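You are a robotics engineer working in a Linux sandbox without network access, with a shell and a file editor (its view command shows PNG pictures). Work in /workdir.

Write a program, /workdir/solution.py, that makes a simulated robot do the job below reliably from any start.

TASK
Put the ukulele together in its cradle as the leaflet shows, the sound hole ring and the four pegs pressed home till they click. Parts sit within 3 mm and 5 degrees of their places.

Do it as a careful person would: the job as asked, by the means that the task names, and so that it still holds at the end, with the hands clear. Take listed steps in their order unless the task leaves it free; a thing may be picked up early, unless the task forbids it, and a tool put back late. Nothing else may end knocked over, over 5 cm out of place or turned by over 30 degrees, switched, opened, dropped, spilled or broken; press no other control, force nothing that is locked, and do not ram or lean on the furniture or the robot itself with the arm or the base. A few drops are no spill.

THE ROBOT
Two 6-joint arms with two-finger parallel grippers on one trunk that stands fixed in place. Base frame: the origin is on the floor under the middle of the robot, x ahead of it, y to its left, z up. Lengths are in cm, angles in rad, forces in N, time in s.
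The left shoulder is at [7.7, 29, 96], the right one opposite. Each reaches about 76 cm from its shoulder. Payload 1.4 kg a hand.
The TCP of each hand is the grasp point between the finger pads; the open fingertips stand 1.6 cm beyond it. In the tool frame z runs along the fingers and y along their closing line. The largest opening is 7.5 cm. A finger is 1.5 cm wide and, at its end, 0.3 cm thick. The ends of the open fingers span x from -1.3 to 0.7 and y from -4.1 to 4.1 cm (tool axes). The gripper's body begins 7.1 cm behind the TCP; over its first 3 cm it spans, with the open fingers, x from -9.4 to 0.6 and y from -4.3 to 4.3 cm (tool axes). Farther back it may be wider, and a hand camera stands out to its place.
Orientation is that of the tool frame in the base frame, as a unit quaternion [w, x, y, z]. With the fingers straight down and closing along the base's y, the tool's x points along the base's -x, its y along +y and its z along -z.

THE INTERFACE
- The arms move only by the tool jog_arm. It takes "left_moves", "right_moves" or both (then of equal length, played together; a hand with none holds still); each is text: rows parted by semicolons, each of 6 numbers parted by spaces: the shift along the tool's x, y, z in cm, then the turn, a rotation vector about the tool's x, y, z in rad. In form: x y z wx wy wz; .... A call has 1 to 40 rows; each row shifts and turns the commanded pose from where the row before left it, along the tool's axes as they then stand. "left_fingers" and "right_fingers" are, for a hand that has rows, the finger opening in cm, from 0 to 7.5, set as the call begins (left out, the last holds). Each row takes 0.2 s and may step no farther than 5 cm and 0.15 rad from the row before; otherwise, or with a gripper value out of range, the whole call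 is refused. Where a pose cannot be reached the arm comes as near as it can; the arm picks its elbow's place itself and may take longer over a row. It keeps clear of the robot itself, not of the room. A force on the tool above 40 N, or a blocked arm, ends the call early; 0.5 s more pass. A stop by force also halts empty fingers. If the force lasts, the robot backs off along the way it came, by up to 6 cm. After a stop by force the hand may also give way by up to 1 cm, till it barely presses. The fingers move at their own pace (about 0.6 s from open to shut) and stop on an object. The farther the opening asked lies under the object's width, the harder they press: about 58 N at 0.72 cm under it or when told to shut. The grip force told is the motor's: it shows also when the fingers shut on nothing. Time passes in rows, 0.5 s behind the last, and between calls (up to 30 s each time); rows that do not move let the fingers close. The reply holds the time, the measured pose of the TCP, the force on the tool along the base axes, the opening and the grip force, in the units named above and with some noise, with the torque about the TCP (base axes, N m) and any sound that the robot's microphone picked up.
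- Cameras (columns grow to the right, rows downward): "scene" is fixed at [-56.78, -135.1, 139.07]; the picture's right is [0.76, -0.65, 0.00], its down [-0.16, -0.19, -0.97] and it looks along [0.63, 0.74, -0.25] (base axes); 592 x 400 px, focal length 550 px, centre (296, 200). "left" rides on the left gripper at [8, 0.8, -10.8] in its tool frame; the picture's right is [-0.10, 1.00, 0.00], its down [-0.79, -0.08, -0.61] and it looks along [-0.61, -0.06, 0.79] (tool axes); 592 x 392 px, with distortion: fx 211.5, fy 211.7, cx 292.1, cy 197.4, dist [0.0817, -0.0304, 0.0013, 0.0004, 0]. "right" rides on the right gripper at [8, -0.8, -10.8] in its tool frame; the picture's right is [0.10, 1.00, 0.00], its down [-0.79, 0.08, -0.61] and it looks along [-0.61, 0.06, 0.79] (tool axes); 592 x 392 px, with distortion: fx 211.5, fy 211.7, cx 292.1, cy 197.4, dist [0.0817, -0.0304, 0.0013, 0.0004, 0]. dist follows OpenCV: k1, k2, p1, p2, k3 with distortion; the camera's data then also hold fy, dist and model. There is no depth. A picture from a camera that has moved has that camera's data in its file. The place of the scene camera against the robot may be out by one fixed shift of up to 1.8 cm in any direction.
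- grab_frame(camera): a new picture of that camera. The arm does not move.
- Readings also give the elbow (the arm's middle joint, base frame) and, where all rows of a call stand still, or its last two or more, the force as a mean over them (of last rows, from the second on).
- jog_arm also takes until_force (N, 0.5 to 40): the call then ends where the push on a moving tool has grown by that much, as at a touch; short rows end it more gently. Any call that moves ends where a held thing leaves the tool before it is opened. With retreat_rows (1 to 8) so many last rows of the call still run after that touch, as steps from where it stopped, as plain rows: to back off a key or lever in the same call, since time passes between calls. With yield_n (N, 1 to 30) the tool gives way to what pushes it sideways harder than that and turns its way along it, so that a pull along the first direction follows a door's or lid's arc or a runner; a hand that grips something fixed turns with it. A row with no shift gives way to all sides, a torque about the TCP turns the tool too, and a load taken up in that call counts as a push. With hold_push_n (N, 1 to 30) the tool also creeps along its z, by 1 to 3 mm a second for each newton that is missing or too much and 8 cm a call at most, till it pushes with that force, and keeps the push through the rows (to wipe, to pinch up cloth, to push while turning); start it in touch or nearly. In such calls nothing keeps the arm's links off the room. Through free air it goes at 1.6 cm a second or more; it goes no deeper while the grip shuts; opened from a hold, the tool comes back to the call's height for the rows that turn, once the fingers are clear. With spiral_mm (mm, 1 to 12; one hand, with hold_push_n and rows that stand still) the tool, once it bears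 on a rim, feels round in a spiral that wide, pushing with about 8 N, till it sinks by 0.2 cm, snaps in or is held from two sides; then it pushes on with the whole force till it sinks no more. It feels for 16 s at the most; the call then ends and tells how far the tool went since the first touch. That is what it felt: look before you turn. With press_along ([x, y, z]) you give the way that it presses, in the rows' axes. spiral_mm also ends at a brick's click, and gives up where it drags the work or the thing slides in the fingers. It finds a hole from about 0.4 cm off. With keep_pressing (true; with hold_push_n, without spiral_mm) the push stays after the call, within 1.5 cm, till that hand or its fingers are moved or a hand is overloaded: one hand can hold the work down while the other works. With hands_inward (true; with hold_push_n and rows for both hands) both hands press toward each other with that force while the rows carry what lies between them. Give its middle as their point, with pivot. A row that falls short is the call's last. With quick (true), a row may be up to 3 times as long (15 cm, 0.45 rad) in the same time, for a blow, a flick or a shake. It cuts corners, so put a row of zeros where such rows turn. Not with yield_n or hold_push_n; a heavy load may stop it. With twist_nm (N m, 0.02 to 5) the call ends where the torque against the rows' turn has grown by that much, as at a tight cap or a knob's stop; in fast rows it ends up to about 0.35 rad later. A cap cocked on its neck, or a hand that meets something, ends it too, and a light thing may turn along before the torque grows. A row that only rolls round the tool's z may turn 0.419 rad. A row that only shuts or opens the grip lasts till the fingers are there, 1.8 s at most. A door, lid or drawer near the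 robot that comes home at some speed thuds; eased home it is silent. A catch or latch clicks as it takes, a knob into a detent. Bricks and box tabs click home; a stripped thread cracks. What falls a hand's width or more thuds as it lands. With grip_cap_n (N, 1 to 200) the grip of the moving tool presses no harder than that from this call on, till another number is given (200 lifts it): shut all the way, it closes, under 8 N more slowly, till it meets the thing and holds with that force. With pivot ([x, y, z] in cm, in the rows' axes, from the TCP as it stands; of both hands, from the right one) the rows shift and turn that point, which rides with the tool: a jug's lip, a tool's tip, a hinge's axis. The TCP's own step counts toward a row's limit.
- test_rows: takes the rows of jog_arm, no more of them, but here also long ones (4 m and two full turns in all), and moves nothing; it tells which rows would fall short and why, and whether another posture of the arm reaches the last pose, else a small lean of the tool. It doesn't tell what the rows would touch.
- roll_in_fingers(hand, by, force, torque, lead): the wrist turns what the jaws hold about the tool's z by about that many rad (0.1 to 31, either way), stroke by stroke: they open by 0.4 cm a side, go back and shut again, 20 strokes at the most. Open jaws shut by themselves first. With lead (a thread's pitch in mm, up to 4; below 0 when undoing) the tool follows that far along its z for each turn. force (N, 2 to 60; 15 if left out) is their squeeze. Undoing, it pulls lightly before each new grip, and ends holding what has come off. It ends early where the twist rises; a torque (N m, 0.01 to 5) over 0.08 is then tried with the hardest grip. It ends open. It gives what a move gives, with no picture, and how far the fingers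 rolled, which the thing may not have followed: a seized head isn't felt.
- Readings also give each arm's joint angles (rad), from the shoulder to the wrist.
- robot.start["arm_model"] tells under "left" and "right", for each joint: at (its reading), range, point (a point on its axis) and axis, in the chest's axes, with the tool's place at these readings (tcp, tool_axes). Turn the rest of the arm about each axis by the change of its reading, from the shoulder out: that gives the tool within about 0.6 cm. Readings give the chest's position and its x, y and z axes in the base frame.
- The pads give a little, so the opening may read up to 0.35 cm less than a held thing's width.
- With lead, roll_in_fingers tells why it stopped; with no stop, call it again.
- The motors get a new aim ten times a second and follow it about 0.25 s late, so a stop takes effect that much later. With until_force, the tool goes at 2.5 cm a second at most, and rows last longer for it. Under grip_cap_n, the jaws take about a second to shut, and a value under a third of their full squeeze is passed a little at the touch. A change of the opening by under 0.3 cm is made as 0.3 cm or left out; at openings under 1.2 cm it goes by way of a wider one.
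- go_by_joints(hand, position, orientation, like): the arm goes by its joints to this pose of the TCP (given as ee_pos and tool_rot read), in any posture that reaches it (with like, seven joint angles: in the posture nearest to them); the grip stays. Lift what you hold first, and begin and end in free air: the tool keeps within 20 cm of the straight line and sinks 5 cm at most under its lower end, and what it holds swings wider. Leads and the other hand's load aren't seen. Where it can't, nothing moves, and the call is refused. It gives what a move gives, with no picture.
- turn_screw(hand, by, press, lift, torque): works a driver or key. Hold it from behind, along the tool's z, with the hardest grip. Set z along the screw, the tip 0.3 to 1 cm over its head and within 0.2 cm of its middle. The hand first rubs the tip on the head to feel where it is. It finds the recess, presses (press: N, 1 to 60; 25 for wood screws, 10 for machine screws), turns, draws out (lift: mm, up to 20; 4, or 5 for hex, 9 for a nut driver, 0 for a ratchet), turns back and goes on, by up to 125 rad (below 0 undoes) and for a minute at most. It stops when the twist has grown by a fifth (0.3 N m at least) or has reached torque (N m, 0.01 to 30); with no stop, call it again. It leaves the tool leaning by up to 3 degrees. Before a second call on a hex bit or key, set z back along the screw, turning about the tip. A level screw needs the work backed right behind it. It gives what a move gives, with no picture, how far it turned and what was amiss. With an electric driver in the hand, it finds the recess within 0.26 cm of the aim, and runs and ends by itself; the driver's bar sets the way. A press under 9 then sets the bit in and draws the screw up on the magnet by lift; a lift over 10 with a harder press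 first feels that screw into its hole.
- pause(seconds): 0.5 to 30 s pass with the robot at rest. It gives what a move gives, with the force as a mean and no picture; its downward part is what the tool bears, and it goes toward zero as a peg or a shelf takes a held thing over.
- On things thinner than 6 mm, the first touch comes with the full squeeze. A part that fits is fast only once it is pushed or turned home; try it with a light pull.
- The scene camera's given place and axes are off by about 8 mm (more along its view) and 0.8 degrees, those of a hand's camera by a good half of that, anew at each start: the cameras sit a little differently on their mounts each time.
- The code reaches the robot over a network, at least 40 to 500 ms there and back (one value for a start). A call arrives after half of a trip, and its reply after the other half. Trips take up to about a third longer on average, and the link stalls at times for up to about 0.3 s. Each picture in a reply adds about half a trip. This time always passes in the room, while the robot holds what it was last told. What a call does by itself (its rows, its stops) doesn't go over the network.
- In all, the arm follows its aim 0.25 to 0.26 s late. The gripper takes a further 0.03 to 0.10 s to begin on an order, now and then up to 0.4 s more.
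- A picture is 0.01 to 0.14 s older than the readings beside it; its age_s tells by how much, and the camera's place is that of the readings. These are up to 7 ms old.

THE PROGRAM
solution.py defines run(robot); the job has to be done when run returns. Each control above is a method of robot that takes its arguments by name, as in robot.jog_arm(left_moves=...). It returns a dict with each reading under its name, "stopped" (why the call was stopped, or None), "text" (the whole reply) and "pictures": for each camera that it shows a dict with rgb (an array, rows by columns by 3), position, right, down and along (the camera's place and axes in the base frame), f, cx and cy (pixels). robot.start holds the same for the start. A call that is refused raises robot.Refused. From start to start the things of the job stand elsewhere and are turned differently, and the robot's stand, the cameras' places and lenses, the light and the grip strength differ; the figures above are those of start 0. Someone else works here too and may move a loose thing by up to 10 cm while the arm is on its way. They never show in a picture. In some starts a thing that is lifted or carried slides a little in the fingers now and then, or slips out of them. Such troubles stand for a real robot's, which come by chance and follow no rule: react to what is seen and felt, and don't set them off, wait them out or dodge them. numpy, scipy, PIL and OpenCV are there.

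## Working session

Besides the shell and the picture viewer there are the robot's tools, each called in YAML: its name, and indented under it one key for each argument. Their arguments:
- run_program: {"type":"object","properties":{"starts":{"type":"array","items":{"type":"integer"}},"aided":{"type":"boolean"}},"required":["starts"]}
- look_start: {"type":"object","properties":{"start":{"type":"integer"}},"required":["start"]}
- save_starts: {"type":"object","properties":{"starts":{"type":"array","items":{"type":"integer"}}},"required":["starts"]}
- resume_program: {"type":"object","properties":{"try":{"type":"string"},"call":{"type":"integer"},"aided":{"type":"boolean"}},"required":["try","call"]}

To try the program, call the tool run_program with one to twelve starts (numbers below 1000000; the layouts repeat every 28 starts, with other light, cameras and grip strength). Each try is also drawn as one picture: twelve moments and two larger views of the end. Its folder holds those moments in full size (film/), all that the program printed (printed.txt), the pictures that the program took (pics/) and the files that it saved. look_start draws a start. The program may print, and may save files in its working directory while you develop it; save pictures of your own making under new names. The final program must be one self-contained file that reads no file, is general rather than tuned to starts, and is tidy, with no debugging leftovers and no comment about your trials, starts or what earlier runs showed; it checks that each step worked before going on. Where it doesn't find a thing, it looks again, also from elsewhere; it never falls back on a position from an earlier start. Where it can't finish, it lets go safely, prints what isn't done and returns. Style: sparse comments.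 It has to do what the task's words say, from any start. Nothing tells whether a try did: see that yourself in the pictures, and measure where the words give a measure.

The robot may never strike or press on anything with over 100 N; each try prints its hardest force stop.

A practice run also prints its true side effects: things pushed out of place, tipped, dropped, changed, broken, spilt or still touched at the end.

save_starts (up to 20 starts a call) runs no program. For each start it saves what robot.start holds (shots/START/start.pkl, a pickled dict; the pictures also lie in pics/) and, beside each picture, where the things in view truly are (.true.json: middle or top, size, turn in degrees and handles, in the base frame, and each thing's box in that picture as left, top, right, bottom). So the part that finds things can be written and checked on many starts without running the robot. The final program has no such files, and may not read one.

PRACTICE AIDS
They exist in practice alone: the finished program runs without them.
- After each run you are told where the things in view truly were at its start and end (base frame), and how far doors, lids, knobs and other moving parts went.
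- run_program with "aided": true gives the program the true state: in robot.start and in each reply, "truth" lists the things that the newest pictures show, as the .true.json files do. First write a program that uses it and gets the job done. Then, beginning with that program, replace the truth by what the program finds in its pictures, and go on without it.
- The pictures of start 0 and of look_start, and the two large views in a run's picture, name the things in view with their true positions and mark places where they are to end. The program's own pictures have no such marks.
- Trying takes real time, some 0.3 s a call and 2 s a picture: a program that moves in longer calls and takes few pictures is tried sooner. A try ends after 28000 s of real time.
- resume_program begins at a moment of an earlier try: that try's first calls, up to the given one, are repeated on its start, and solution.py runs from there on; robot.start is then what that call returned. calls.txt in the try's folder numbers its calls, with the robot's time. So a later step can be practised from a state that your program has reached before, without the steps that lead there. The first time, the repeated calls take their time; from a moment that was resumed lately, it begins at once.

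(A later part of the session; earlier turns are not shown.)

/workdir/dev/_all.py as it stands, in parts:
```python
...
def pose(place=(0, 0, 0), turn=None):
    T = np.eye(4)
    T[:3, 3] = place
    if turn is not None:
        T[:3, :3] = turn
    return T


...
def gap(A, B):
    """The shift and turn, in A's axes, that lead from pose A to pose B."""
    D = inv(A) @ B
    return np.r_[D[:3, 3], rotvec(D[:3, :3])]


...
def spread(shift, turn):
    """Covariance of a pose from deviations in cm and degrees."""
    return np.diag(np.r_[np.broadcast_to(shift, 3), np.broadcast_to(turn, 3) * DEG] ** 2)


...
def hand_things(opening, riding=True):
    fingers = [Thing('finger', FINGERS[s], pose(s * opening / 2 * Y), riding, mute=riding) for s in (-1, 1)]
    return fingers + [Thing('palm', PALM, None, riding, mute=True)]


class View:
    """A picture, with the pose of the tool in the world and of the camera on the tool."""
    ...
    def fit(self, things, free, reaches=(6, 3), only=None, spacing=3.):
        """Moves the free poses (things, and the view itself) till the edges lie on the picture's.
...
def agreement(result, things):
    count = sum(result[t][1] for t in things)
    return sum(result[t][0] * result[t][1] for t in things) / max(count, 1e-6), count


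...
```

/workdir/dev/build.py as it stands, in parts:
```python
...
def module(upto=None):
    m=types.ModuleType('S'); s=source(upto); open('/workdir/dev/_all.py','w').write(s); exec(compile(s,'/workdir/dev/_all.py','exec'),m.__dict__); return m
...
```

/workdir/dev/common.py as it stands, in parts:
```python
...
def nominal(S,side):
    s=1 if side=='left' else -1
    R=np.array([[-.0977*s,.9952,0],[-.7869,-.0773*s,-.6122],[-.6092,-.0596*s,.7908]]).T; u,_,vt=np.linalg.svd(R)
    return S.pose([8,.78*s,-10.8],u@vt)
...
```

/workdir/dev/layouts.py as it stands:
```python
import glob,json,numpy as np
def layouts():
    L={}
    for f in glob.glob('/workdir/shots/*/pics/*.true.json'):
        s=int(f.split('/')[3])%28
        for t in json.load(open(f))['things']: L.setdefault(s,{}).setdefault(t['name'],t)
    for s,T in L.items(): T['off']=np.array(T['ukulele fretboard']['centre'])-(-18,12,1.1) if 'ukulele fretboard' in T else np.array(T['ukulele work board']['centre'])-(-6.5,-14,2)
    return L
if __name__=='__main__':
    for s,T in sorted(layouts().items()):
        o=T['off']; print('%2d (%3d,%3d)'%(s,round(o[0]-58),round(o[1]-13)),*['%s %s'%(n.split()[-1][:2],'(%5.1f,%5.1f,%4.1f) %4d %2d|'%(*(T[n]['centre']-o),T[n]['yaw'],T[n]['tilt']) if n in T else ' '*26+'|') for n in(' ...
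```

```bash
cd /workdir/dev; cat src/h_scene.py src/i_job.py; cat run_a.py; cat build.py; cat lg.sh; cat t8.py; cat cfg.txt
```

```text
# ---------------------------------------------------------------- the scene

SEARCHED = ((-14, 18), (4, 21), (-15, -5), (-13, -24), (11, 13), (-12, -43), (3, -25), (12, 0), (-24, 5), (2, -48), (-24, -30), (0, 0))


class Scene:
    """What is known of the kit, and the moves that serve to see it."""

    def __init__(self, robot):
        self.robot, self.arms = robot, [Arm(robot, name) for name in SIDES]
        self.body = Part('body')
        self.body.found, self.body.flat, self.body.cov = True, True, self.body.doubt((.05, .05, .005), (.03, .03, .3))
        self.fixtures = [Thing(name, shape, mute=name in ('table', 'rails')) for name, shape in FIXTURES.items()] + [self.body]
        self.parts = [Part(kind) for kind in ('neck', 'fretboard', 'ring', 'bridge', 'nut', 'peg', 'peg', 'peg', 'peg', 'saddle')]
        self.views, self.random = [], np.random.default_rng(0)

    def named(self, name):
        return next(thing for thing in self.fixtures + self.parts if thing.name == name)

    def standing(self):
        return [part for part in self.parts if part.found and not part.riding]

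    def things(self, arm):
        return self.fixtures + self.standing() + ([arm.held] if arm.held else []) + hand_things(arm.opening)

    def space(self, without=None):
        return Space([(part.shape, part.T) for part in self.standing() if part is not without])

    def picture(self, arm):
        view = View(self.robot.grab_frame(camera=arm.name)['pictures'][arm.name], arm.T, arm.mount)
        view.cov, view.opening = arm.doubt()[1] + spread(.1, .2), arm.opening
        return view

    def station(self, arm, place, heading, lean):
        """Goes to a pose given in the base frame, well above the table."""
        arm.swing(backward(arm.side, pose(np.multiply(place, (1, arm.side, 1)), leaning(heading * arm.side * DEG, lean * DEG))), 7.5)

    def locate(self, arm):
        """Finds the camera's place on the hand and the board's place before the arm."""
        for place, lean in (((40, 25, 97), 16), ((36, 18, 102), 10), ((42, 32, 104), 8), ((34, 26, 96), 24)):
            self.station(arm, place, 0, lean)
            view, hand = self.picture(arm), hand_things(arm.opening)
            start, cov = view.T, view.cov
            view.T, view.mount, view.cov = arm.mount, np.eye(4), spread(.35, .25)
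            view.fit(hand_things(arm.opening, False), [view], (16, 10, 6, 3, 2))
            view.mount = view.T
            for seed in range(3):
                view.T, view.cov = start, cov
                align_by_colour(view, hand, seed)
                view.cov = spread(1.5, 3)
                view.fit(self.fixtures + hand, [view], (16, 10))
                view.cov = spread(1., 2)
                if agreement(view.fit(self.fixtures + hand, [view], (10, 6, 3)), self.fixtures)[0] > .6:
                    arm.mount = view.mount
                    arm.learn(view.T, view.cov)
                    self.views.append(view)
                    log('located', arm.name, arm.errors[:3], arm.errors[3:9] / DEG) #DEV
                    return
        raise Trouble('the board was not found')

    def begin(self):
        for arm in self.arms:
            self.station(arm, *PARK)
        for arm in self.arms:
            self.locate(arm)
            self.station(arm, *PARK)

    def park(self, arm):
        T = arm.pose_at(backward(arm.side, pose(np.multiply(PARK[0], (1, arm.side, 1)), leaning(PARK[1] * arm.side * DEG, 0))))
        if norm(gap(arm.T, T)[:3]) > 3:
            self.travel(arm, T)

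    def raised(self, arm, T, height):
        """Joint angles for a pose above T, drawn toward the shoulder as far as the reach demands."""
        inward = unit((shoulder(arm.side) + arm.errors[:3] - T[:3, 3]) * (1, 1, 0))
        options = arm.joints(np.array([moved(T, height * (Z + share * inward)) for share in (0, .15, .3, .6, -.3, -.6)]))
        return options[np.argmax(np.minimum(leeway(options), .1))]

    def travel(self, arm, T, opening=None):
        """Takes the hand to a pose, over whatever lies between."""
        for other in self.arms:
            if other is not arm and not self.parking:
                self.parking = True
                try:
                    self.park(other)
                finally:
                    self.parking = False
        space, goal = self.space(), arm.joints(T)
        load = apply(arm.held.T, arm.held.shape.points) if arm.held else np.zeros((0, 3))
        width, best = max(arm.opening, opening or 0), None
        for up, down in sorted(itertools.product((0, 3, 6, 10, 15), repeat=2), key=sum):
            stops = [self.raised(arm, arm.T, up), self.raised(arm, T, down)]
            poses = np.array([arm.pose_at(q) for q in np.linspace(*stops, 4 + int(abs(stops[1] - stops[0]).max() / .06))])
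            room = space.room(arm, moved(poses, -1.2 * Z), width, load).min()
            if min(map(leeway, stops)) > -.05 and (best is None or room > best[0]):
                best = room, up, down, stops
                if room == len(MARGINS):
                    break
        if best is None or best[0] < 1:
            raise Trouble('there is no free way for the %s hand' % arm.name)
        _, up, down, stops = best
        log('travel', arm.name, best[:3], T[:3, 3]) #DEV
        if up:
            arm.line(arm.pose_at(stops[0]), 2.5)
        arm.swing(stops[1] if down else goal, opening)
        if down:
            arm.line(T, 2.)

    def look(self, arm, *focus):
        """Takes a picture and corrects the arm's pose and the near parts' by it; the parts in focus have to show."""
        view, things = self.picture(arm), self.things(arm)
        riders = [rider for part in [self.body, *self.parts] for rider in part.riders]
        free = [part for part in [self.body, *self.parts] if part in things and part not in riders and
                (part in focus or part.riding or view.range_of(part) < 30)]
        only = self.fixtures + [thing for part in free for thing in part.group()]
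        for part in free:
            part.loosen(*((.1, 1.) if part in focus or part.riding else (.02, .2)))
        before = {body: (body.T, body.cov) for body in [view, *free]}
        for reaches in ((12, 6, 3, 2), (24, 16, 10, 6, 3, 2)):
            for body, (T, body.cov) in before.items():
                body.move_to(T)
            view.cov = view.cov * (reaches[0] / 12) ** 3
            result = view.fit(things, [view, *free], reaches, only)
            share, count = agreement(result, {*self.fixtures, *(part for part in free if not part.riding and result[part][0] > .5)})
            if share > .55:
                break
        log('look', arm.name, '%.2f %d' % (share, count), gap(before[view][0], view.T) * (1, 1, 1, 57, 57, 57), *['%s %.2f %d' % (p.name, *result[p]) for p in free]) #DEV
        if share < .45:
            for part in free:
                part.move_to(before[part][0])
            snap(view, things) #DEV
            raise Trouble('a picture does not match the scene')
        arm.learn(view.T, view.cov)
        self.views = self.views[-5:] + [view]
        for part in free:
            if part is not self.body and result[part][0] < .7 and result[part][1] > 12:
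                self.refit(view, things, part, result[part][0], *before[part])
        snap(view, things) #DEV
        for part in focus:
            if not part.found:
                raise Trouble('the %s is not where it was' % part.name)
        return view

    def refit(self, view, things, part, share, T, cov):
        """Tries wider for a part that fits badly, and gives it up if it is clearly gone."""
        best = share, part.T, part.cov
        for k in range(8):
            part.move_to(T)
            part.cov = cov
            part.loosen(.4, 6 if part.name not in ('neck', 'fretboard') else 2)
            if k:
                part.move_to(T @ step(self.random.multivariate_normal(np.zeros(6), part.cov)))
            share = view.fit(things, [part], (10, 6, 3, 2), part.group())[part][0]
            if share > best[0] + .08:
                best = share, part.T, part.cov
        share, T, part.cov = best
        part.move_to(T)
        there, shown = presence(view, things, part)
        log('  refit', part.name, share, there, shown) #DEV
        if shown > .3 and (share < .35 or share < .55 and there < .4):
            self.lose(part)

    def lose(self, part):
        part.found, self.views = False, self.views[-1:]

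    def spot(self, part, view):
        """The best pose that one picture offers for a missing part: its score, the pose, its covariance and flatness."""
        known = self.fixtures + self.standing() + hand_things(view.opening)
        guesses = [(T, None) for T in HOLDERS.get(part.name, []) if all(norm(T[:3, 3] - other.T[:3, 3]) > 1 for other in self.standing())]
        best = (0,)
        for searching in (False, True):
            if searching and best[0] < .75:
                evidence = unexplained(view, known, part.name in ('nut', 'saddle', 'peg'))
                guesses = [(T, floor) for turn in RESTING[part.name] for floor in (0, TABLE_Z, TOP)[:2 + (part.name not in ('neck', 'fretboard'))]
                           for T in candidates(view, evidence, part.shape, turn, floor, 4)]
            elif searching:
                break
            for part.T, floor in guesses:
                level, start = part.floor(), part.T
                if floor is not None and (level not in (floor, None) or level is None and floor == TOP or part.kept_out()):
                    continue
                part.flat, part.cov = floor is None or level is not None and part.name not in ('neck', 'peg'), part.doubt(.03, .3)
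                part.loosen(*((.1, 1) if floor is None else (.6, 3 if part.name == 'neck' else 9)))
                share, count = view.fit(known + [part], [part], (4, 2) if floor is None else (10, 6, 3, 2), [part], 2)[part]
                there, shown = presence(view, known + [part], part)
                score = share * min(there / .75, 1) * min(shown / .6, 1) * min(count / 25, 1) * min(42 / view.range_of(part), 1) ** .5
                if part.kept_out() or part.name == 'saddle' and floor is None and there < .7:
                    score = 0
                if score > best[0] and not any(norm(apply(part.T, part.middle) - place) < 1.5 for place in part.not_at):
                    best = score, part.T, part.cov, part.flat
        return best

    def viewpoint(self, point, arms):
        """An arm and a pose from which its camera has a free and near view of a point."""
        space, options = self.space(), []
        for arm in arms:
            heading = np.arctan2(*(point - shoulder(arm.side) - arm.errors[:3])[1::-1])
            draws = self.random.uniform((-.6, -.15, .15, 19), (.6, .9, .62, 44), (400, 4))
            turns = np.array([leaning(heading + a, lean) for a, lean, _, _ in draws])
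            rays = (turns @ rot(-draws[:, 2:3] * Y))[..., 2]
            poses = np.array([pose(point - d * ray - R @ arm.mount[:3, 3], R) for R, ray, d in zip(turns, rays, draws[:, 3])])
            sight = point - rays[:, None] * np.arange(1.5, 16, .5)[:, None]
            able = (leeway(arm.joints(poses)) > .1) & (space.room(arm, moved(poses, -2.5 * Z), 7.5) == len(MARGINS))
            cost = draws[:, 3] + 14 * rays[:, 2] + 30 * (sight[..., 2] < space.heights[cells(sight)]).any(1) + 5 * abs(draws[:, 0])
            cost += 6 * (norm(arm.T[:3, 3] - poses[:, :3, 3]) > 30) + 12 * (norm(arm.T[:3, 3] - poses[:, :3, 3]) < 5)
            options += [(c, arm, T) for c, T in zip(cost[able], poses[able])]
        if not options:
            raise Trouble('a place cannot be looked at')
        return min(options, key=lambda option: option[0])[1:]

    def look_at(self, point, *focus, arms=None):
        arm, T = self.viewpoint(np.array(point, float), arms or self.arms)
        self.travel(arm, T, 7.5)
        return self.look(arm, *focus)

    def find(self, part):
        """Seeks a part in the latest pictures, then in new ones from all over the board."""
        places, views = list(SEARCHED), self.views
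        if part.cov is not None:
            places.sort(key=lambda place: norm(place - part.T[:2, 3]))
        part.not_at, suspect = [], None
        for _ in range(40):
            score, *found = max([self.spot(part, view) for view in views], key=lambda result: result[0])
            middle = apply(found[0], part.middle) if score > .45 else None
            log('find', part.name, score, middle) #DEV
            again = suspect is not None and middle is not None and norm(middle - suspect) < 1.5
            if score > (.6 if again else .85 if part.name == 'saddle' else .72):
                part.found, (part.T, part.cov, part.flat) = True, found
                return
            if suspect is not None:
                part.not_at.append(suspect)
            suspect = None if again else middle
            if suspect is None:
                places.append(places.pop(0))
            views = [self.look_at((*places[-1], 0) if suspect is None else suspect)]
        raise Trouble('the %s was not found' % part.name)


PARK = ((22, 42, 99), 30, 0)
SNAPS = [0] #DEV
def snap(view, things): #DEV
    import sys; sys.path.insert(0, '/workdir/dev'); import viz #DEV
    SNAPS[0] += 1; cv2.imwrite('o%03d.jpg' % SNAPS[0], viz.overlay(None, view, things, 2, spacing=3)); log('  snap', SNAPS[0]) #DEV
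# ---------------------------------------------------------------- the job

FINGERTIPS, TIP = np.array([(0, 0, 1.2)]), np.array([.6, 0, 1.49])


class Job(Scene):
    def __init__(self, robot):
        super().__init__(robot)
        self.parking = False
        self.seats = seats_of(self.named('body'), self.named('neck'), self.named('bridge'))

    def pick(self, arm, part, grasp):
        grasps = GRASPS[part.name]
        G, width, planned = grasps.T[grasp], grasps.width[grasp], part.T
        self.travel(arm, backed(part.T @ G, HOVER), opening_for(width, GAP + .4))
        part.loosen(.3, 3)
        self.look(arm, part)
        if part.name == 'ring':
            G = min((turn @ G for turn in SYMMETRIES['ring']), key=lambda G: norm(gap(planned @ grasps.T[grasp], part.T @ G)[3:]))
        change = gap(planned @ grasps.T[grasp], part.T @ G)
        if norm(change[:3]) > 1.2 or norm(change[3:]) > 10 * DEG:
            raise Trouble('the %s lies otherwise than planned' % part.name)
        way = (part.T @ G)[:3, 2]
        arm.line(backed(part.T @ G, 2), opening=opening_for(width))
        self.look(arm, part)
        T = part.T @ G
        arm.settle(backed(T, 1.6), FINGERTIPS, way, .08)
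        if arm.advance(T, FINGERTIPS, way, stride=.45) and arm.short_of(T, FINGERTIPS, way) > .3:
            raise Trouble('the fingers met something beside the %s' % part.name)
        arm.relax()
        arm.settle(T, FINGERTIPS, 0 * way, .1, 3)
        arm.grip(0)
        log('gripped', part.name, width, arm.opening, gap(T, arm.T) * (1, 1, 1, 57, 57, 57)) #DEV
        if not width - .55 < arm.opening < width + .3:
            arm.grip(opening_for(width))
            raise Trouble('the %s was missed' % part.name)
        tip = pose(FINGERTIPS[0])
        slip = gap(tip, inv(arm.T) @ part.T @ G @ tip) * (1, 0, 1, 0, 1, 0)
        part.T, part.riding, part.flat, arm.held = tip @ step(slip) @ inv(G @ tip), True, False, part
        part.cov = part.doubt(.04, 1.5)
        arm.relax()

    def lift(self, arm):
        arm.line(moved(arm.T, 2.8 * Z), .8)
        self.look(arm, arm.held)

    def release(self, arm):
        part = arm.held
        arm.relax()
        T = arm.T
        arm.grip(min(arm.opening + 1, 7.5))
        part.T, part.riding, part.flat, arm.held = T @ part.T, False, False, None
        part.cov = part.doubt(.12, 2.5)
        arm.line(backed(arm.T, 2), .6)
        arm.line(moved(backed(arm.T, 2), Z), 1.5, opening=7.5 if part.name != 'peg' else 4)

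    def put_down(self, arm, spot):
        part = arm.held
        self.travel(arm, moved(spot @ inv(part.T), 2 * Z))
        self.look(arm, part)
        arm.advance(spot @ inv(part.T), FINGERTIPS, -Z, .2, .35, patience=.6)
        self.release(arm)
        self.look(arm, part)

    def insert(self, arm, seat, turn):
        part = arm.held
        goal = lambda: seat.T @ turn @ inv(part.T)
        hover = lambda gap: moved(goal(), -(seat.entry + gap) * seat.way)
        focus = [part] + ([seat.carrier] if seat.carrier in self.parts else [])
        self.travel(arm, hover(1.5))
        self.look(arm, *focus)
        for attempt in range(12):
            probes = apply(part.T, seat.probes)
            if attempt % 3 == 0:
                arm.line(hover(.45))
                arm.settle(hover(.45), probes, seat.way, .1, 4)
                self.look(arm, *focus)
                probes = apply(part.T, seat.probes)
            off = self.random.normal(0, .02 * min(attempt, 5), 3)
            off -= (off @ seat.way) * seat.way
            arm.settle(moved(hover(.35), off), probes, seat.way, .04)
            arm.advance(moved(goal(), off), probes, seat.way, .3, .25 if seat.entry < 2 else .35, seat.entry - .3)
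            left = arm.short_of(goal(), probes, seat.way)
            log('insert', part.name, attempt, left, off, (apply(goal(), probes) - apply(arm.T, probes)).ravel()) #DEV
            if left < seat.short:
                return
            arm.relax()
            arm.line(moved(arm.T, -(seat.entry + .35 - left) * seat.way), .5)
        raise Trouble('the %s does not go in' % part.name)

    def press_down(self, part, seat, spot, opening, limit):
        """Presses on a spot of a part with the fingertips."""
        place, space, options = apply(part.T, spot), self.space(), []
        for arm in self.arms:
            turns = np.array([leaning(a * DEG, lean * DEG) for a in range(0, 360, 10) for lean in (8, 16, 24, 32, 40, 46)])
            poses = np.array([pose(place - R @ TIP, R) for R in turns])
            cost = strain(arm, [moved(poses, -1.5 * Z), moved(poses, 3 * Z)], [(space, moved(poses, .9 * Z), opening)])
            cost += 1.5 * (1 + turns[:, 2, 2]) + .4 * norm(turns[:, :, 0] - arm.T[:3, 0]) + .02 * norm(place - arm.T[:3, 3])
            options.append((cost.min(), arm, turns[cost.argmin()]))
        cost, arm, R = min(options, key=lambda option: option[0])
        if np.isinf(cost):
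            raise Trouble('the %s cannot be pressed' % part.name)
        self.travel(arm, pose(place + 2.2 * Z - R @ TIP, R), opening)
        self.look(arm, part)
        T, arm.heard = pose(apply(part.T, spot) - R @ TIP, R), ''
        arm.settle(moved(T, .9 * Z), TIP[None], -Z, .08, 4)
        arm.advance(T, TIP[None], -Z, 3, .3, patience=.5)
        seat.clicked = arm.press(T, TIP, -Z, limit) or seat.clicked
        arm.relax()
        arm.line(moved(arm.T, 3.5 * Z), opening=5)
        part.loosen(.3, 3)
        self.look(arm, part)

    def misfit(self, part, seat):
        """How far a part is from its seat, in cm at its middle and in degrees."""
        errors = [(norm(apply(part.T, part.middle) - apply(seat.T @ turn, part.middle)), norm(gap(seat.T @ turn, part.T)[3:]) / DEG)
                  for turn in SYMMETRIES.get(part.name, [np.eye(4)])]
        return min(errors, key=lambda error: error[1])

    def fit_part(self, part, seat):
        for _ in range(3):
            space = self.space(part)
            route = plan(self.arms, part, seat, space, space, lambda arm: 0)
            if not np.isfinite(route.cost):
                raise Trouble('no grasp')
            G = GRASPS[part.name].T[route.grasp]
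            log('ROUTE', part.name, route.cost, route.arm.name, 'lean/tilt', np.arcsin(G[2, :2]) / DEG, G[:3, 3], isinstance(route.target, tuple)) #DEV
            arm = route.arm
            self.pick(arm, part, route.grasp)
            self.lift(arm)
            if isinstance(route.target, tuple):
                arm.heard = ''
                self.insert(arm, *route.target)
                if part.name == 'peg':
                    seat.clicked = arm.press(arm.T, apply(part.T, -2 * X), seat.way, 30)
                self.release(arm)
                self.look(arm, part)
                log('RELEASED', part.name, np.array(self.misfit(part, seat)), gap(seat.T, part.T) * (1, 1, 1, 57, 57, 57), seat.clicked) #DEV
                if part.name == 'ring':
                    self.press_down(part, seat, (0, 0, .32), 4.35, 18)
                if part.name == 'neck':
                    self.press_down(part, seat, (0, -.8, 0), 0, 8)
                log('PLACED', part.name, np.array(self.misfit(part, seat)), gap(seat.T, part.T) * (1, 1, 1, 57, 57, 57), getattr(seat, 'clicked', '')) #DEV
                part.seat = seat
                if part.name != 'neck':
                    seat.carrier.riders.append(part)
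                return
            self.put_down(arm, route.target)
def run(robot):
    import traceback,pickle,os,time
    class Count:
        n=0; start=robot.start; Refused=robot.Refused; pics=0
        def __getattr__(s,k):
            def f(**a): Count.n+=1; Count.pics+=k=='grab_frame'; return getattr(robot,k)(**a)
            return f
    t0=time.time(); cfg=eval(open('/workdir/dev/cfg.txt').read()).get(int(os.getcwd().split('start')[-1]),{})
    def save(k):
        pickle.dump(dict(n=Count.n,k=k,arms=[{a:v for a,v in vars(x).items() if a not in('robot','held')} for x in job.arms],
            parts=[dict({a:v for a,v in vars(p).items() if a not in('shape','seat','riders')},seat=p.seat and job.seats.index(p.seat),riders=[job.parts.index(r) for r in p.riders]) for p in job.parts+[job.body]]),open('ck%d.pkl'%k,'wb'))
        log('CHECKPOINT',k,'call',Count.n,'pics',Count.pics,'t',int(time.time()-t0),'backlash',np.array([1e3*(BACKLASH+a.errors[15]) for a in job.arms]))
    if cfg.get('ck'):
        d=pickle.load(open(cfg['ck'],'rb')); Count.n=d['n']; Arm.__init__=lambda s,r,n:vars(s).update(d['arms'][n=='right'],robot=r,held=None)
    job=Job(Count()); k0=0
    try:
        if cfg.get('ck'):
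            k0=d['k']
            for p,v in zip(job.parts+[job.body],d['parts']): vars(p).update(v,seat=None if v['seat'] is None else job.seats[v['seat']],riders=[job.parts[r] for r in v['riders']])
        else:
            job.begin()
            for p in job.parts: job.find(p)
            save(0)
        for k,seat in list(enumerate(job.seats))[k0:]:
            if k not in cfg.get('only',range(10)): continue
            part=max((p for p in job.parts if p.name==seat.kind and not p.seat),key=lambda p:p.T[0,3])
            job.fit_part(part,seat); save(k+1)
    except Exception: print(traceback.format_exc()[-400:])
    pickle.dump(TRACE,open('trace.pkl','wb'))
import re,glob,sys,types
def source(upto=None,strip=True):
    fs=[f for f in sorted(glob.glob('/workdir/dev/src/*.py')) if upto is None or f.split('/')[-1][0]<=upto]
    s='\n\n'.join(open(f).read() for f in fs)
    return re.sub(r'\bv\((-?[\d.]+)\)',r'\1',s) if strip else s
def module(upto=None):
    m=types.ModuleType('S'); s=source(upto); open('/workdir/dev/_all.py','w').write(s); exec(compile(s,'/workdir/dev/_all.py','exec'),m.__dict__); return m
if __name__=='__main__':
    s=source()
    if '--final' in sys.argv: sys.argv.remove('--final'); s=re.sub(r'\n{4,}','\n\n\n',''.join(l for l in s.splitlines(True) if '#DEV' not in l)).rstrip()+'\n'
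    if len(sys.argv)>1: s+='\n\n'+'\n'.join(open(f).read() for f in sys.argv[1:])
    open('/workdir/solution.py','w').write(s); compile(s,'s','exec')
#!/bin/bash
# lg.sh [n-th last run] [tail]
d=$(ls -d /workdir/runs/* | tail -${1:-1} | head -1); echo $d; cat $d/printed.txt; grep -v '^  adv\|^  snap\|^travel\|^look\|^find' $d/log.txt | sed 's/  */ /g' | cut -c1-170 | tail -${2:-70}
from surv import *
t0=time.time(); S=build.module('g'); print('load',time.time()-t0,{k:len(g.T) for k,g in S.GRASPS.items()})
TILT={'ukulele neck':1}
def world(st):
    arms=[mkarm(S,n) for n in S.SIDES]
    for a in arms: a.errors[:3]=-L[st]['off']
    parts=[]
    tr=truth(S,st)
    for kind in ('neck','fretboard','nut','ring','bridge','saddle'):
        p=S.Part(kind); p.T=tr.get(kind,S.HOLDERS.get(kind,[None])[0]); parts.append(p)
        if kind=='neck':
            t=L[st]['ukulele neck']; p.T=from_truth(S,kind,t['centre'],t['yaw'],L[st]['off'],t['tilt'] if t['tilt']<6 or st==15 else -t['tilt'])
        if kind in('ring','bridge') and [t for n,t in L[st].items() if TN.get(n)==kind][0]['tilt']>5:
            t=[t for n,t in L[st].items() if TN.get(n)==kind][0]; c=S.apply(p.T,p.middle)
            ax=-S.X if kind=='ring' else -S.Y; p.T=S.pose(c,S.rot(ax*t['tilt']*S.DEG))@S.pose(-c)@p.T
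    for T in S.HOLDERS['peg'][::-1]: p=S.Part('peg'); p.T=T; parts.append(p)
    return arms,parts
def desc(p,r):
    if r.arm is None or not np.isfinite(r.cost): return 'NONE'
    G=S.GRASPS[p.name].T[r.grasp]; lean=np.degrees(np.arcsin(abs(G[2,0]))); tilt=np.degrees(np.arcsin(abs(G[2,1])))
    return '%s%.1f l%d t%d%s'%(r.arm.name[0].upper(),r.cost,round(lean),round(tilt),'e' if S.GRASPS[p.name].width[r.grasp]>3 and p.name in('nut','saddle','bridge') else '')
if __name__=='__main__':
  for st in map(int,sys.argv[1:]):
    arms,parts=world(st); body=S.Thing('body',S.SHAPES['body']); seats=S.seats_of(body,parts[0],parts[4]); t0=time.time()
    print('L%d'%st,(L[st]['off'][:2]-(58,13)).round(),end=' ')
    for p,seat in zip(parts,seats):
        sp=S.Space([(o.shape,o.T) for o in parts if o is not p]); print(p.name[:2]+':',end='')
        for k in range(3):
            r=S.plan(arms,p,seat,sp,sp,lambda a:0); print(desc(p,r),end='')
            if not np.isfinite(r.cost) or isinstance(r.target,tuple): break
            p.T=r.target; print('>',end='')
        p.T=seat.T; print(' |',end=' ')
    print('%.0fs'%(time.time()-t0))
{24:dict(only=[3,4,5]),1:dict(only=[0,6,7]),4:dict(only=[0,8,9]),12:dict(only=[0,1,2])}
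```

View /workdir/start0/pics/000_scene.png

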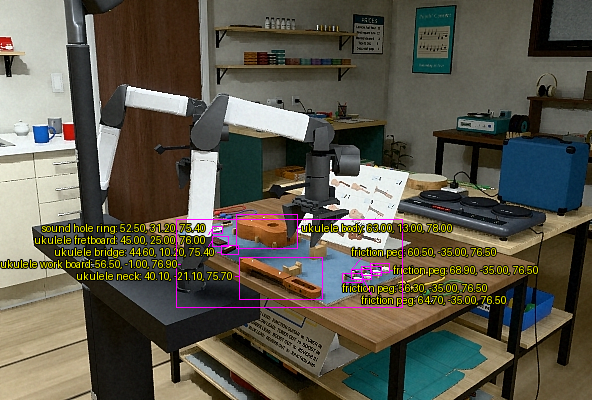

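```bash
cd /workdir; ls runs | tail -20; cat runs/023_start12/log.txt | cut -c1-200 | head -80; cat dev/surv.py dev/viz.py dev/common.py
```

```text
015_start15
015_start17
015_start18
015_start19
015_start23
015_start4
015_start8
016_start13
016_start27
017_start27
018_start4
019_start4
020_start4
021_start24
022_start24
023_start1
023_start12
023_start24
023_start4
m.jpg
located left [-56.98  -3.33 -74.89] [-0.24  0.22  0.22  2.81  0.53  0.85]
located right [-56.45  -2.54 -75.26] [ 0.28  0.75  0.62  0.56 -0.03 -1.32]
find neck 0.90 [-16.44 -32.15   2.34]
find fretboard 0.98 [-17.98  11.88   1.05]
find ring 0.96 [-11.06  20.38   0.55]
find bridge 0.99 [ -5.35 -20.08   0.45]
find nut 0.82 [  2.48 -40.38   0.56]
find peg 0.93 [  5.86 -48.03   1.59]
find peg 0.93 [ -2.50 -48.02   1.60]
find peg 0.92 [  1.68 -48.02   1.60]
find peg 0.87 [ -6.68 -48.03   1.60]
find saddle 0.87 [ 5.10 23.34  0.55]
CHECKPOINT 0 call 8 pics 2 t 32 backlash [2.71 2.69]
ROUTE neck 0.32 right lean/tilt [22.50  0.00] [ 0.00 -3.72  0.42] True
travel right (np.int64(4), 0, 0) [-16.46 -23.74   9.66]
look right 0.86 622 [-0.78 -0.05  0.11 -0.37 -0.27  0.37] body 0.65 76 neck 0.95 144 bridge 0.89 153
  snap 1
look right 0.82 602 [-0.02  0.05  0.04 -0.15 -0.12  0.05] body 0.71 81 neck 0.89 131 bridge 0.81 166
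  snap 2
  adv 1.49 0 [-0.01  0.00  0.00] [-0.06  0.11 -0.01]
  adv 1.12 0.45 [ 0.10 -0.08 -0.03] [-0.21  0.10  0.09]
  adv 0.60 0.45 [ 0.04 -0.00 -0.00] [-0.10  0.12  0.18]
  adv 0.15 0.45 [-0.08  0.12  0.05] [-0.16 -0.05 -0.45]
  adv -0.16 0.15 [-0.03  0.01  0.01] [ 0.25 -0.02 -0.11]
gripped neck 4.22 0.26 [-0.01  0.14 -0.02 -0.62  0.12 -0.02]
from common import *
from layouts import layouts
L=layouts()
for k,(c,y) in {0:((6.3,15.1,.5),99),8:((9,25.2,.5),144),18:((12.8,15.4,-.4),56),23:((8.4,17.6,.5),-32)}.items(): L[k]['bridge saddle']=dict(centre=np.array(c)+L[k]['off'],yaw=y,tilt=0)
def mkarm(S,name,q=np.zeros(6),finer=np.zeros(3),mount=None):
    a=S.Arm.__new__(S.Arm); a.name=name; a.side=S.SIDES[name]; a.q=a.aim=q; a.slack=a.swivel=0; a.mount=nominal(S,name) if mount is None else mount; a.opening=7.5; a.held=None
    a.errors=np.r_[-59,-13,-74.9,np.zeros(19)]; a.cov=np.diag(np.r_[10,10,.6,.02,.02,.02,.07,.05,.05,[.1]*3,[.008]*3,.001,S.PLAY]**2); return a
def views(S):
    if os.path.exists('/workdir/dev/sv.pkl'): raw=pickle.load(open('/workdir/dev/sv.pkl','rb'))
    else:
        raw={}; fix=[S.Thing(n,s,mute=n in('table','rails')) for n,s in S.FIXTURES.items()]; hand=S.hand_things(7.5); th=fix+hand
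        for f in sorted(glob.glob('/workdir/runs/015_*/survey.pkl')):
            st=int(re.findall(r'start(\d+)',f)[0]); raw[st]=[]
            for i,(tag,name,q,finer,mount,pic) in enumerate(pickle.load(open(f,'rb'))):
                if tag=='floor': continue
                if tag=='wide': a=mkarm(S,name,q,finer,mount)
                a.q=q; a.finer=finer; v=S.View(pic,a.T,mount); v.cov=a.doubt()[1]+S.spread(.1,.2)
                if tag=='wide': S.align_by_colour(v,hand,0); v.cov=S.spread(1.5,3)
                g0=v.T; r=v.fit(th,[v],(16,10,6,3)); sh=S.agreement(r,fix); g=S.gap(g0,v.T); print(st,name,tag,np.round(sh,2),'%.1f %.1f'%(S.norm(g[:3]),S.norm(g[3:])/S.DEG),end=' | ')
                if sh[0]>.55: a.learn(v.T,v.cov); raw[st].append((f,i,v.T))
            print()
        pickle.dump(raw,open('/workdir/dev/sv.pkl','wb'))
    for st,l in raw.items():
        d=pickle.load(open(l[0][0],'rb'))
        yield st,[S.View(d[i][5],T,d[i][4]) for f,i,T in l]
def truth(S,st):
    return {TN[n]:from_truth(S,TN[n],t['centre'],t['yaw'],L[st%28]['off']) for n,t in L[st%28].items() if n in TN and TN[n]!='peg'}
if __name__=='__main__':
    S=build.module('f'); [0 for _ in views(S)]
import numpy as np, cv2
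def overlay(S,view,things,scale=3,box=None,flip=True,spacing=2.):
    line=view.outline(things,spacing); im=cv2.resize(view.rgb.astype(np.uint8),None,fx=scale,fy=scale,interpolation=cv2.INTER_CUBIC)[:,:,::-1].copy()
    if len(line['u']):
        place,st=view.matches(line,3); ok=((abs(place)<1.2)&(st>.12)).any(1)
        for p,o in zip((view.pixels(line['u'])+.5)*scale-.5,ok): cv2.circle(im,(int(p[0]*16),int(p[1]*16)),14,(0,255,0) if o else (255,0,255),-1,cv2.LINE_AA,4)
    if flip: im=im[::-1,::-1]
    if box: im=im[int(box[1]*scale):int(box[3]*scale),int(box[0]*scale):int(box[2]*scale)]
    return im.copy()
import sys; sys.path.insert(0,'/workdir/dev')
import build,pickle,numpy as np,time,glob,os,re,json,cv2
from viz import *; from mont import *
from scipy.spatial.transform import Rotation as Rot
np.set_printoptions(precision=2,suppress=True,linewidth=170)
def quatR(q): return Rot.from_quat([q[1],q[2],q[3],q[0]]).as_matrix()
def nominal(S,side):
    s=1 if side=='left' else -1
    R=np.array([[-.0977*s,.9952,0],[-.7869,-.0773*s,-.6122],[-.6092,-.0596*s,.7908]]).T; u,_,vt=np.linalg.svd(R)
    return S.pose([8,.78*s,-10.8],u@vt)
INTR=dict(f=211.5,fy=211.7,cx=292.1,cy=197.4,dist=np.array([0.0817,-0.0304,0.0013,0.0004,0]))
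TN={'ukulele neck':'neck','ukulele fretboard':'fretboard','ebony string nut':'nut','ukulele bridge':'bridge','sound hole ring':'ring','bridge saddle':'saddle','friction peg':'peg'}
def from_truth(S,name,c,yaw,off,tilt=0):
    sh=S.SHAPES[name]; R=S.rot([0,0,np.radians(yaw+90)])@S.rot([np.radians(tilt),0,0])
    return S.pose(np.array(c)-off-R@((sh.low+sh.high)/2),R)
```

```bash
cd /workdir; ls runs/023_start12/ runs/023_start12/pics | head -40; cat runs/023_start12/calls.txt | head -12; cat runs/023_start12/pics/*right.json | head -30; ls shots | wc -l; ls shots/0
```

```text
runs/023_start12/:
calls.txt
ck0.pkl
film
film.png
log.txt
o001.jpg
o002.jpg
pics
printed.txt
solution.py
trace.pkl

runs/023_start12/pics:
000_left.json
000_left.png
000_right.json
000_right.png
000_scene.json
000_scene.png
005_left.json
005_left.png
009_right.json
009_right.png
014_right.json
014_right.png
016_right.json
016_right.png
1 2.6 s jog_arm
2 6.0 s jog_arm
3 9.2 s jog_arm
4 9.3 s grab_frame
5 13.2 s jog_arm
6 16.4 s jog_arm
7 16.5 s grab_frame
8 20.4 s jog_arm
9 37.6 s jog_arm
10 37.7 s grab_frame
11 39.5 s jog_arm
12 39.6 s grab_frame
{"position": [25.24, -22.09, 109.56], "right": [-0.0928, 0.9956, 0.0085], "down": [0.7838, 0.0678, 0.6174], "along": [0.614, 0.064, -0.7867], "f": 211.5, "cx": 292.1, "cy": 197.4, "fy": 211.7, "dist": [0.0817, -0.0304, 0.0013, 0.0004, 0], "model": "radial", "age_s": 0.047}{"position": [29.3, -25.59, 105.06], "right": [-0.0875, 0.996, -0.0148], "down": [0.5988, 0.0645, 0.7982], "along": [0.7961, 0.0609, -0.6022], "f": 211.5, "cx": 292.1, "cy": 197.4, "fy": 211.7, "dist": [0.0817, -0.0304, 0.0013, 0.0004, 0], "model": "radial", "age_s": 0.03}{"position": [39.58, -18.22, 98.07], "right": [0.9967, 0.0586, 0.0572], "down": [0.0414, -0.9631, 0.2661], "along":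 [0.0708, -0.2629, -0.9623], "f": 211.5, "cx": 292.1, "cy": 197.4, "fy": 211.7, "dist": [0.0817, -0.0304, 0.0013, 0.0004, 0], "model": "radial", "age_s": 0.032}{"position": [40.15, -16.08, 95.85], "right": [0.9966, 0.0598, 0.0564], "down": [0.0433, -0.9652, 0.258], "along": [0.0699, -0.2548, -0.9645], "f": 211.5, "cx": 292.1, "cy": 197.4, "fy": 211.7, "dist": [0.0817, -0.0304, 0.0013, 0.0004, 0], "model": "radial", "age_s": 0.051}48
pics
start.pkl
```

```bash
cd /workdir/dev; cat > t11.py <<'E'
from common import *
S=build.module('e')
def load(f):
    d=json.load(open(f.replace('.png','.json'))); d['rgb']=cv2.imread(f)[:,:,::-1]; return d
def cal(pic,name,sig,starts=(0,),reaches=(16,10,6,3,2)):
    M=nominal(S,name); v=S.View(pic,M,np.eye(4)); hand=S.hand_things(7.5,False); out=[]
    for dz in starts:
        v.T=M@S.pose([0,0,dz]); v.cov=S.spread(sig,.25)
        r=v.fit(hand,[v],reaches); out.append((S.agreement(r,hand[:2])[0],S.gap(M,v.T)*(1,1,1,57,57,57)))
    return out
if __name__=='__main__':
  fs=[f for d in sorted(glob.glob('/workdir/runs/02[13]_*')+glob.glob('/workdir/runs/01[5-9]_*')) for n in('left','right') for f in sorted(glob.glob(d+'/pics/0*_%s.png'%n))[1:2]]
  for f in fs:
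    n='left' if 'left' in f else 'right'; pic=load(f)
    a=cal(pic,n,.35)[0]; b=cal(pic,n,.5,(-1,0,1))
    print(f[14:30],n[0],'%.2f'%a[0],a[1],'|',*['%.2f %s'%(s,g[:3]) for s,g in b])
E
python t11.py
```

```text
015_start0/pics/ l 0.94 [ 0.16 -0.44  0.29 -0.01  0.02 -0.06] | 0.95 [ 0.16 -0.44  0.28] 0.94 [ 0.16 -0.45  0.3 ] 0.94 [ 0.16 -0.46  0.33]
015_start0/pics/ r 1.00 [-0.04  0.19  0.14 -0.04  0.06  0.18] | 1.00 [-0.04  0.2   0.12] 1.00 [-0.04  0.2   0.14] 1.00 [-0.04  0.19  0.17]
015_start11/pics l 0.95 [-0.04  0.11  0.58  0.05  0.05  0.11] | 0.95 [-0.05  0.12  0.57] 0.95 [-0.05  0.11  0.59] 0.95 [-0.04  0.1   0.61]
015_start11/pics r 0.95 [-0.21  0.24 -0.93 -0.1   0.04  0.13] | 0.95 [-0.21  0.27 -1.02] 0.96 [-0.21  0.26 -0.97] 0.95 [-0.21  0.25 -0.93]
015_start14/pics l 0.91 [-0.34 -0.11 -0.53 -0.07 -0.12 -0.17] | 0.92 [-0.35 -0.09 -0.59] 0.92 [-0.35 -0.11 -0.55] 0.91 [-0.35 -0.12 -0.51]
015_start14/pics r 0.90 [ 0.44  0.1   0.72 -0.06  0.19  0.32] | 0.90 [0.45 0.1  0.71] 0.91 [0.45 0.1  0.73] 0.90 [0.45 0.09 0.76]
015_start15/pics l 1.00 [ 0.38  0.26  0.37  0.   -0.01 -0.2 ] | 1.00 [0.39 0.27 0.35] 1.00 [0.39 0.26 0.37] 1.00 [0.39 0.26 0.4 ]
015_start15/pics r 0.97 [ 0.43 -0.15  0.05  0.12  0.08 -0.  ] | 0.97 [ 0.44 -0.15  0.03] 0.97 [ 0.44 -0.15  0.06] 0.97 [ 0.44 -0.16  0.08]
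015_start17/pics l 1.00 [-0.49  0.09  0.36  0.01 -0.08  0.03] | 1.00 [-0.5   0.1   0.35] 1.00 [-0.5   0.09  0.37] 1.00 [-0.5   0.08  0.38]
015_start17/pics r 1.00 [-0.09 -0.17  0.01  0.05  0.07  0.19] | 1.00 [-0.09 -0.17 -0.01] 1.00 [-0.09 -0.17  0.01] 1.00 [-0.09 -0.18  0.03]
015_start18/pics l 0.97 [ 0.1   0.27  0.59 -0.02  0.09  0.17] | 0.98 [0.1  0.28 0.58] 0.98 [0.1  0.27 0.6 ] 0.98 [0.1  0.26 0.62]
015_start18/pics r 0.97 [ 0.04 -0.19 -0.64  0.1  -0.01 -0.09] | 0.97 [ 0.04 -0.17 -0.68] 0.97 [ 0.04 -0.18 -0.65] 0.97 [ 0.04 -0.19 -0.63]
015_start19/pics l 1.00 [-0.19  0.2   0.71 -0.03  0.04  0.19] | 1.00 [-0.19  0.2   0.7 ] 1.00 [-0.19  0.19  0.72] 1.00 [-0.19  0.19  0.74]
015_start19/pics r 1.00 [-0.28  0.3  -0.05 -0.11  0.    0.08] | 1.00 [-0.28  0.32 -0.08] 1.00 [-0.28  0.31 -0.05] 1.00 [-0.28  0.3  -0.03]
015_start23/pics l 0.97 [-0.2   0.31  0.11 -0.07 -0.02  0.01] | 0.97 [-0.2   0.32  0.08] 0.97 [-0.2   0.32  0.11] 0.97 [-0.2   0.31  0.13]
015_start23/pics r 0.96 [ 0.16 -0.08  0.09  0.05  0.01 -0.03] | 0.96 [ 0.16 -0.08  0.07] 0.96 [ 0.16 -0.08  0.09] 0.96 [ 0.16 -0.09  0.11]
015_start4/pics/ l 1.00 [-0.24  0.51  0.16 -0.02 -0.05 -0.02] | 1.00 [-0.24  0.52  0.14] 1.00 [-0.24  0.51  0.16] 1.00 [-0.24  0.51  0.19]
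015_start4/pics/ r 1.00 [-0.52  0.06  0.05 -0.07  0.    0.17] | 1.00 [-0.52  0.06  0.03] 1.00 [-0.52  0.06  0.05] 1.00 [-0.53  0.05  0.07]
015_start8/pics/ l 1.00 [0.2  0.03 0.22 0.   0.06 0.04] | 1.00 [0.2  0.03 0.2 ] 1.00 [0.2  0.03 0.22] 1.00 [0.2  0.02 0.25]
015_start8/pics/ r 0.99 [-0.36 -0.32  0.48  0.05 -0.05 -0.01] | 1.00 [-0.37 -0.32  0.48] 1.00 [-0.37 -0.33  0.5 ] 1.00 [-0.37 -0.34  0.51]
018_start4/pics/ l 0.94 [-0.24  0.51  0.17 -0.01 -0.04  0.  ] | 0.95 [-0.24  0.52  0.14] 0.94 [-0.24  0.51  0.17] 0.95 [-0.24  0.5   0.19]
018_start4/pics/ r 0.98 [-0.51  0.05  0.06 -0.09 -0.05  0.08] | 0.98 [-0.52  0.06  0.03] 0.98 [-0.52  0.05  0.06] 0.96 [-0.52  0.04  0.08]
019_start4/pics/ l 0.94 [-0.24  0.5   0.17 -0.02 -0.04  0.  ] | 0.96 [-0.24  0.52  0.14] 0.94 [-0.24  0.51  0.17] 0.95 [-0.24  0.5   0.19]
021_start24/pics l 0.98 [-0.2  -0.1   0.54 -0.08 -0.04 -0.09] | 0.98 [-0.2  -0.1   0.53] 0.98 [-0.2  -0.1   0.55] 0.98 [-0.2  -0.11  0.57]
023_start1/pics/ l 0.97 [ 0.25  0.51  0.91 -0.09  0.05 -0.03] | 0.98 [0.26 0.52 0.91] 0.98 [0.26 0.51 0.92] 0.97 [0.26 0.5  0.94]
023_start1/pics/ r 0.92 [-0.25  0.37  0.47  0.01 -0.03 -0.04] | 0.92 [-0.26  0.38  0.45] 0.93 [-0.26  0.37  0.48] 0.91 [-0.26  0.36  0.51]
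023_start12/pics l 0.95 [ 0.55 -0.37 -0.81  0.04  0.14  0.12] | 0.96 [ 0.56 -0.35 -0.87] 0.95 [ 0.56 -0.36 -0.83] 0.53 [ 0.06 -0.54  1.16]
023_start12/pics r 0.99 [0.53 0.05 1.29 0.02 0.1  0.03] | 0.58 [ 0.18  0.21 -0.31] 0.99 [0.54 0.05 1.31] 0.99 [0.54 0.04 1.32]
023_start24/pics l 0.98 [-0.2  -0.1   0.54 -0.08 -0.04 -0.09] | 0.98 [-0.2  -0.1   0.53] 0.98 [-0.21 -0.1   0.55] 0.98 [-0.2  -0.11  0.57]
023_start24/pics r 0.96 [ 0.59  0.33  0.1  -0.09  0.21  0.35] | 0.94 [0.6  0.35 0.06] 0.96 [0.6  0.34 0.1 ] 0.97 [0.6  0.33 0.12]
023_start4/pics/ l 0.96 [-0.24  0.51  0.16 -0.01 -0.04 -0.01] | 0.96 [-0.24  0.52  0.14] 0.96 [-0.24  0.51  0.16] 0.96 [-0.24  0.5   0.19]
023_start4/pics/ r 0.97 [-0.51  0.05  0.06 -0.09 -0.05  0.08] | 0.98 [-0.52  0.06  0.03] 0.97 [-0.52  0.05  0.06] 0.96 [-0.52  0.04  0.08]
```

```bash
cd /workdir/dev; cat > t12.py <<'E'
from t11 import *
for r in ('023_start12','023_start1','023_start24','023_start4'):
  d=pickle.load(open('/workdir/runs/%s/ck0.pkl'%r,'rb'))
  for a,n in zip(d['arms'],('left','right')): print(r,n,S.gap(nominal(S,n),a['mount'])*(1,1,1,57,57,57))
E
python t12.py
```

```text
023_start12 left [ 0.58 -0.38 -0.83 -0.05  0.07  0.24]
023_start12 right [ 0.2   0.14 -0.25 -0.19 -0.04  0.2 ]
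023_start1 left [ 0.23  0.51  0.93 -0.12  0.12 -0.05]
023_start1 right [-0.25  0.37  0.5  -0.01 -0.02  0.  ]
023_start24 left [-0.23 -0.1   0.56 -0.06  0.05 -0.13]
023_start24 right [ 0.56  0.32  0.12 -0.12  0.29  0.28]
023_start4 left [-0.24  0.51  0.16  0.02 -0.03  0.03]
023_start4 right [-0.51  0.05  0.06 -0.09 -0.03  0.1 ]
```

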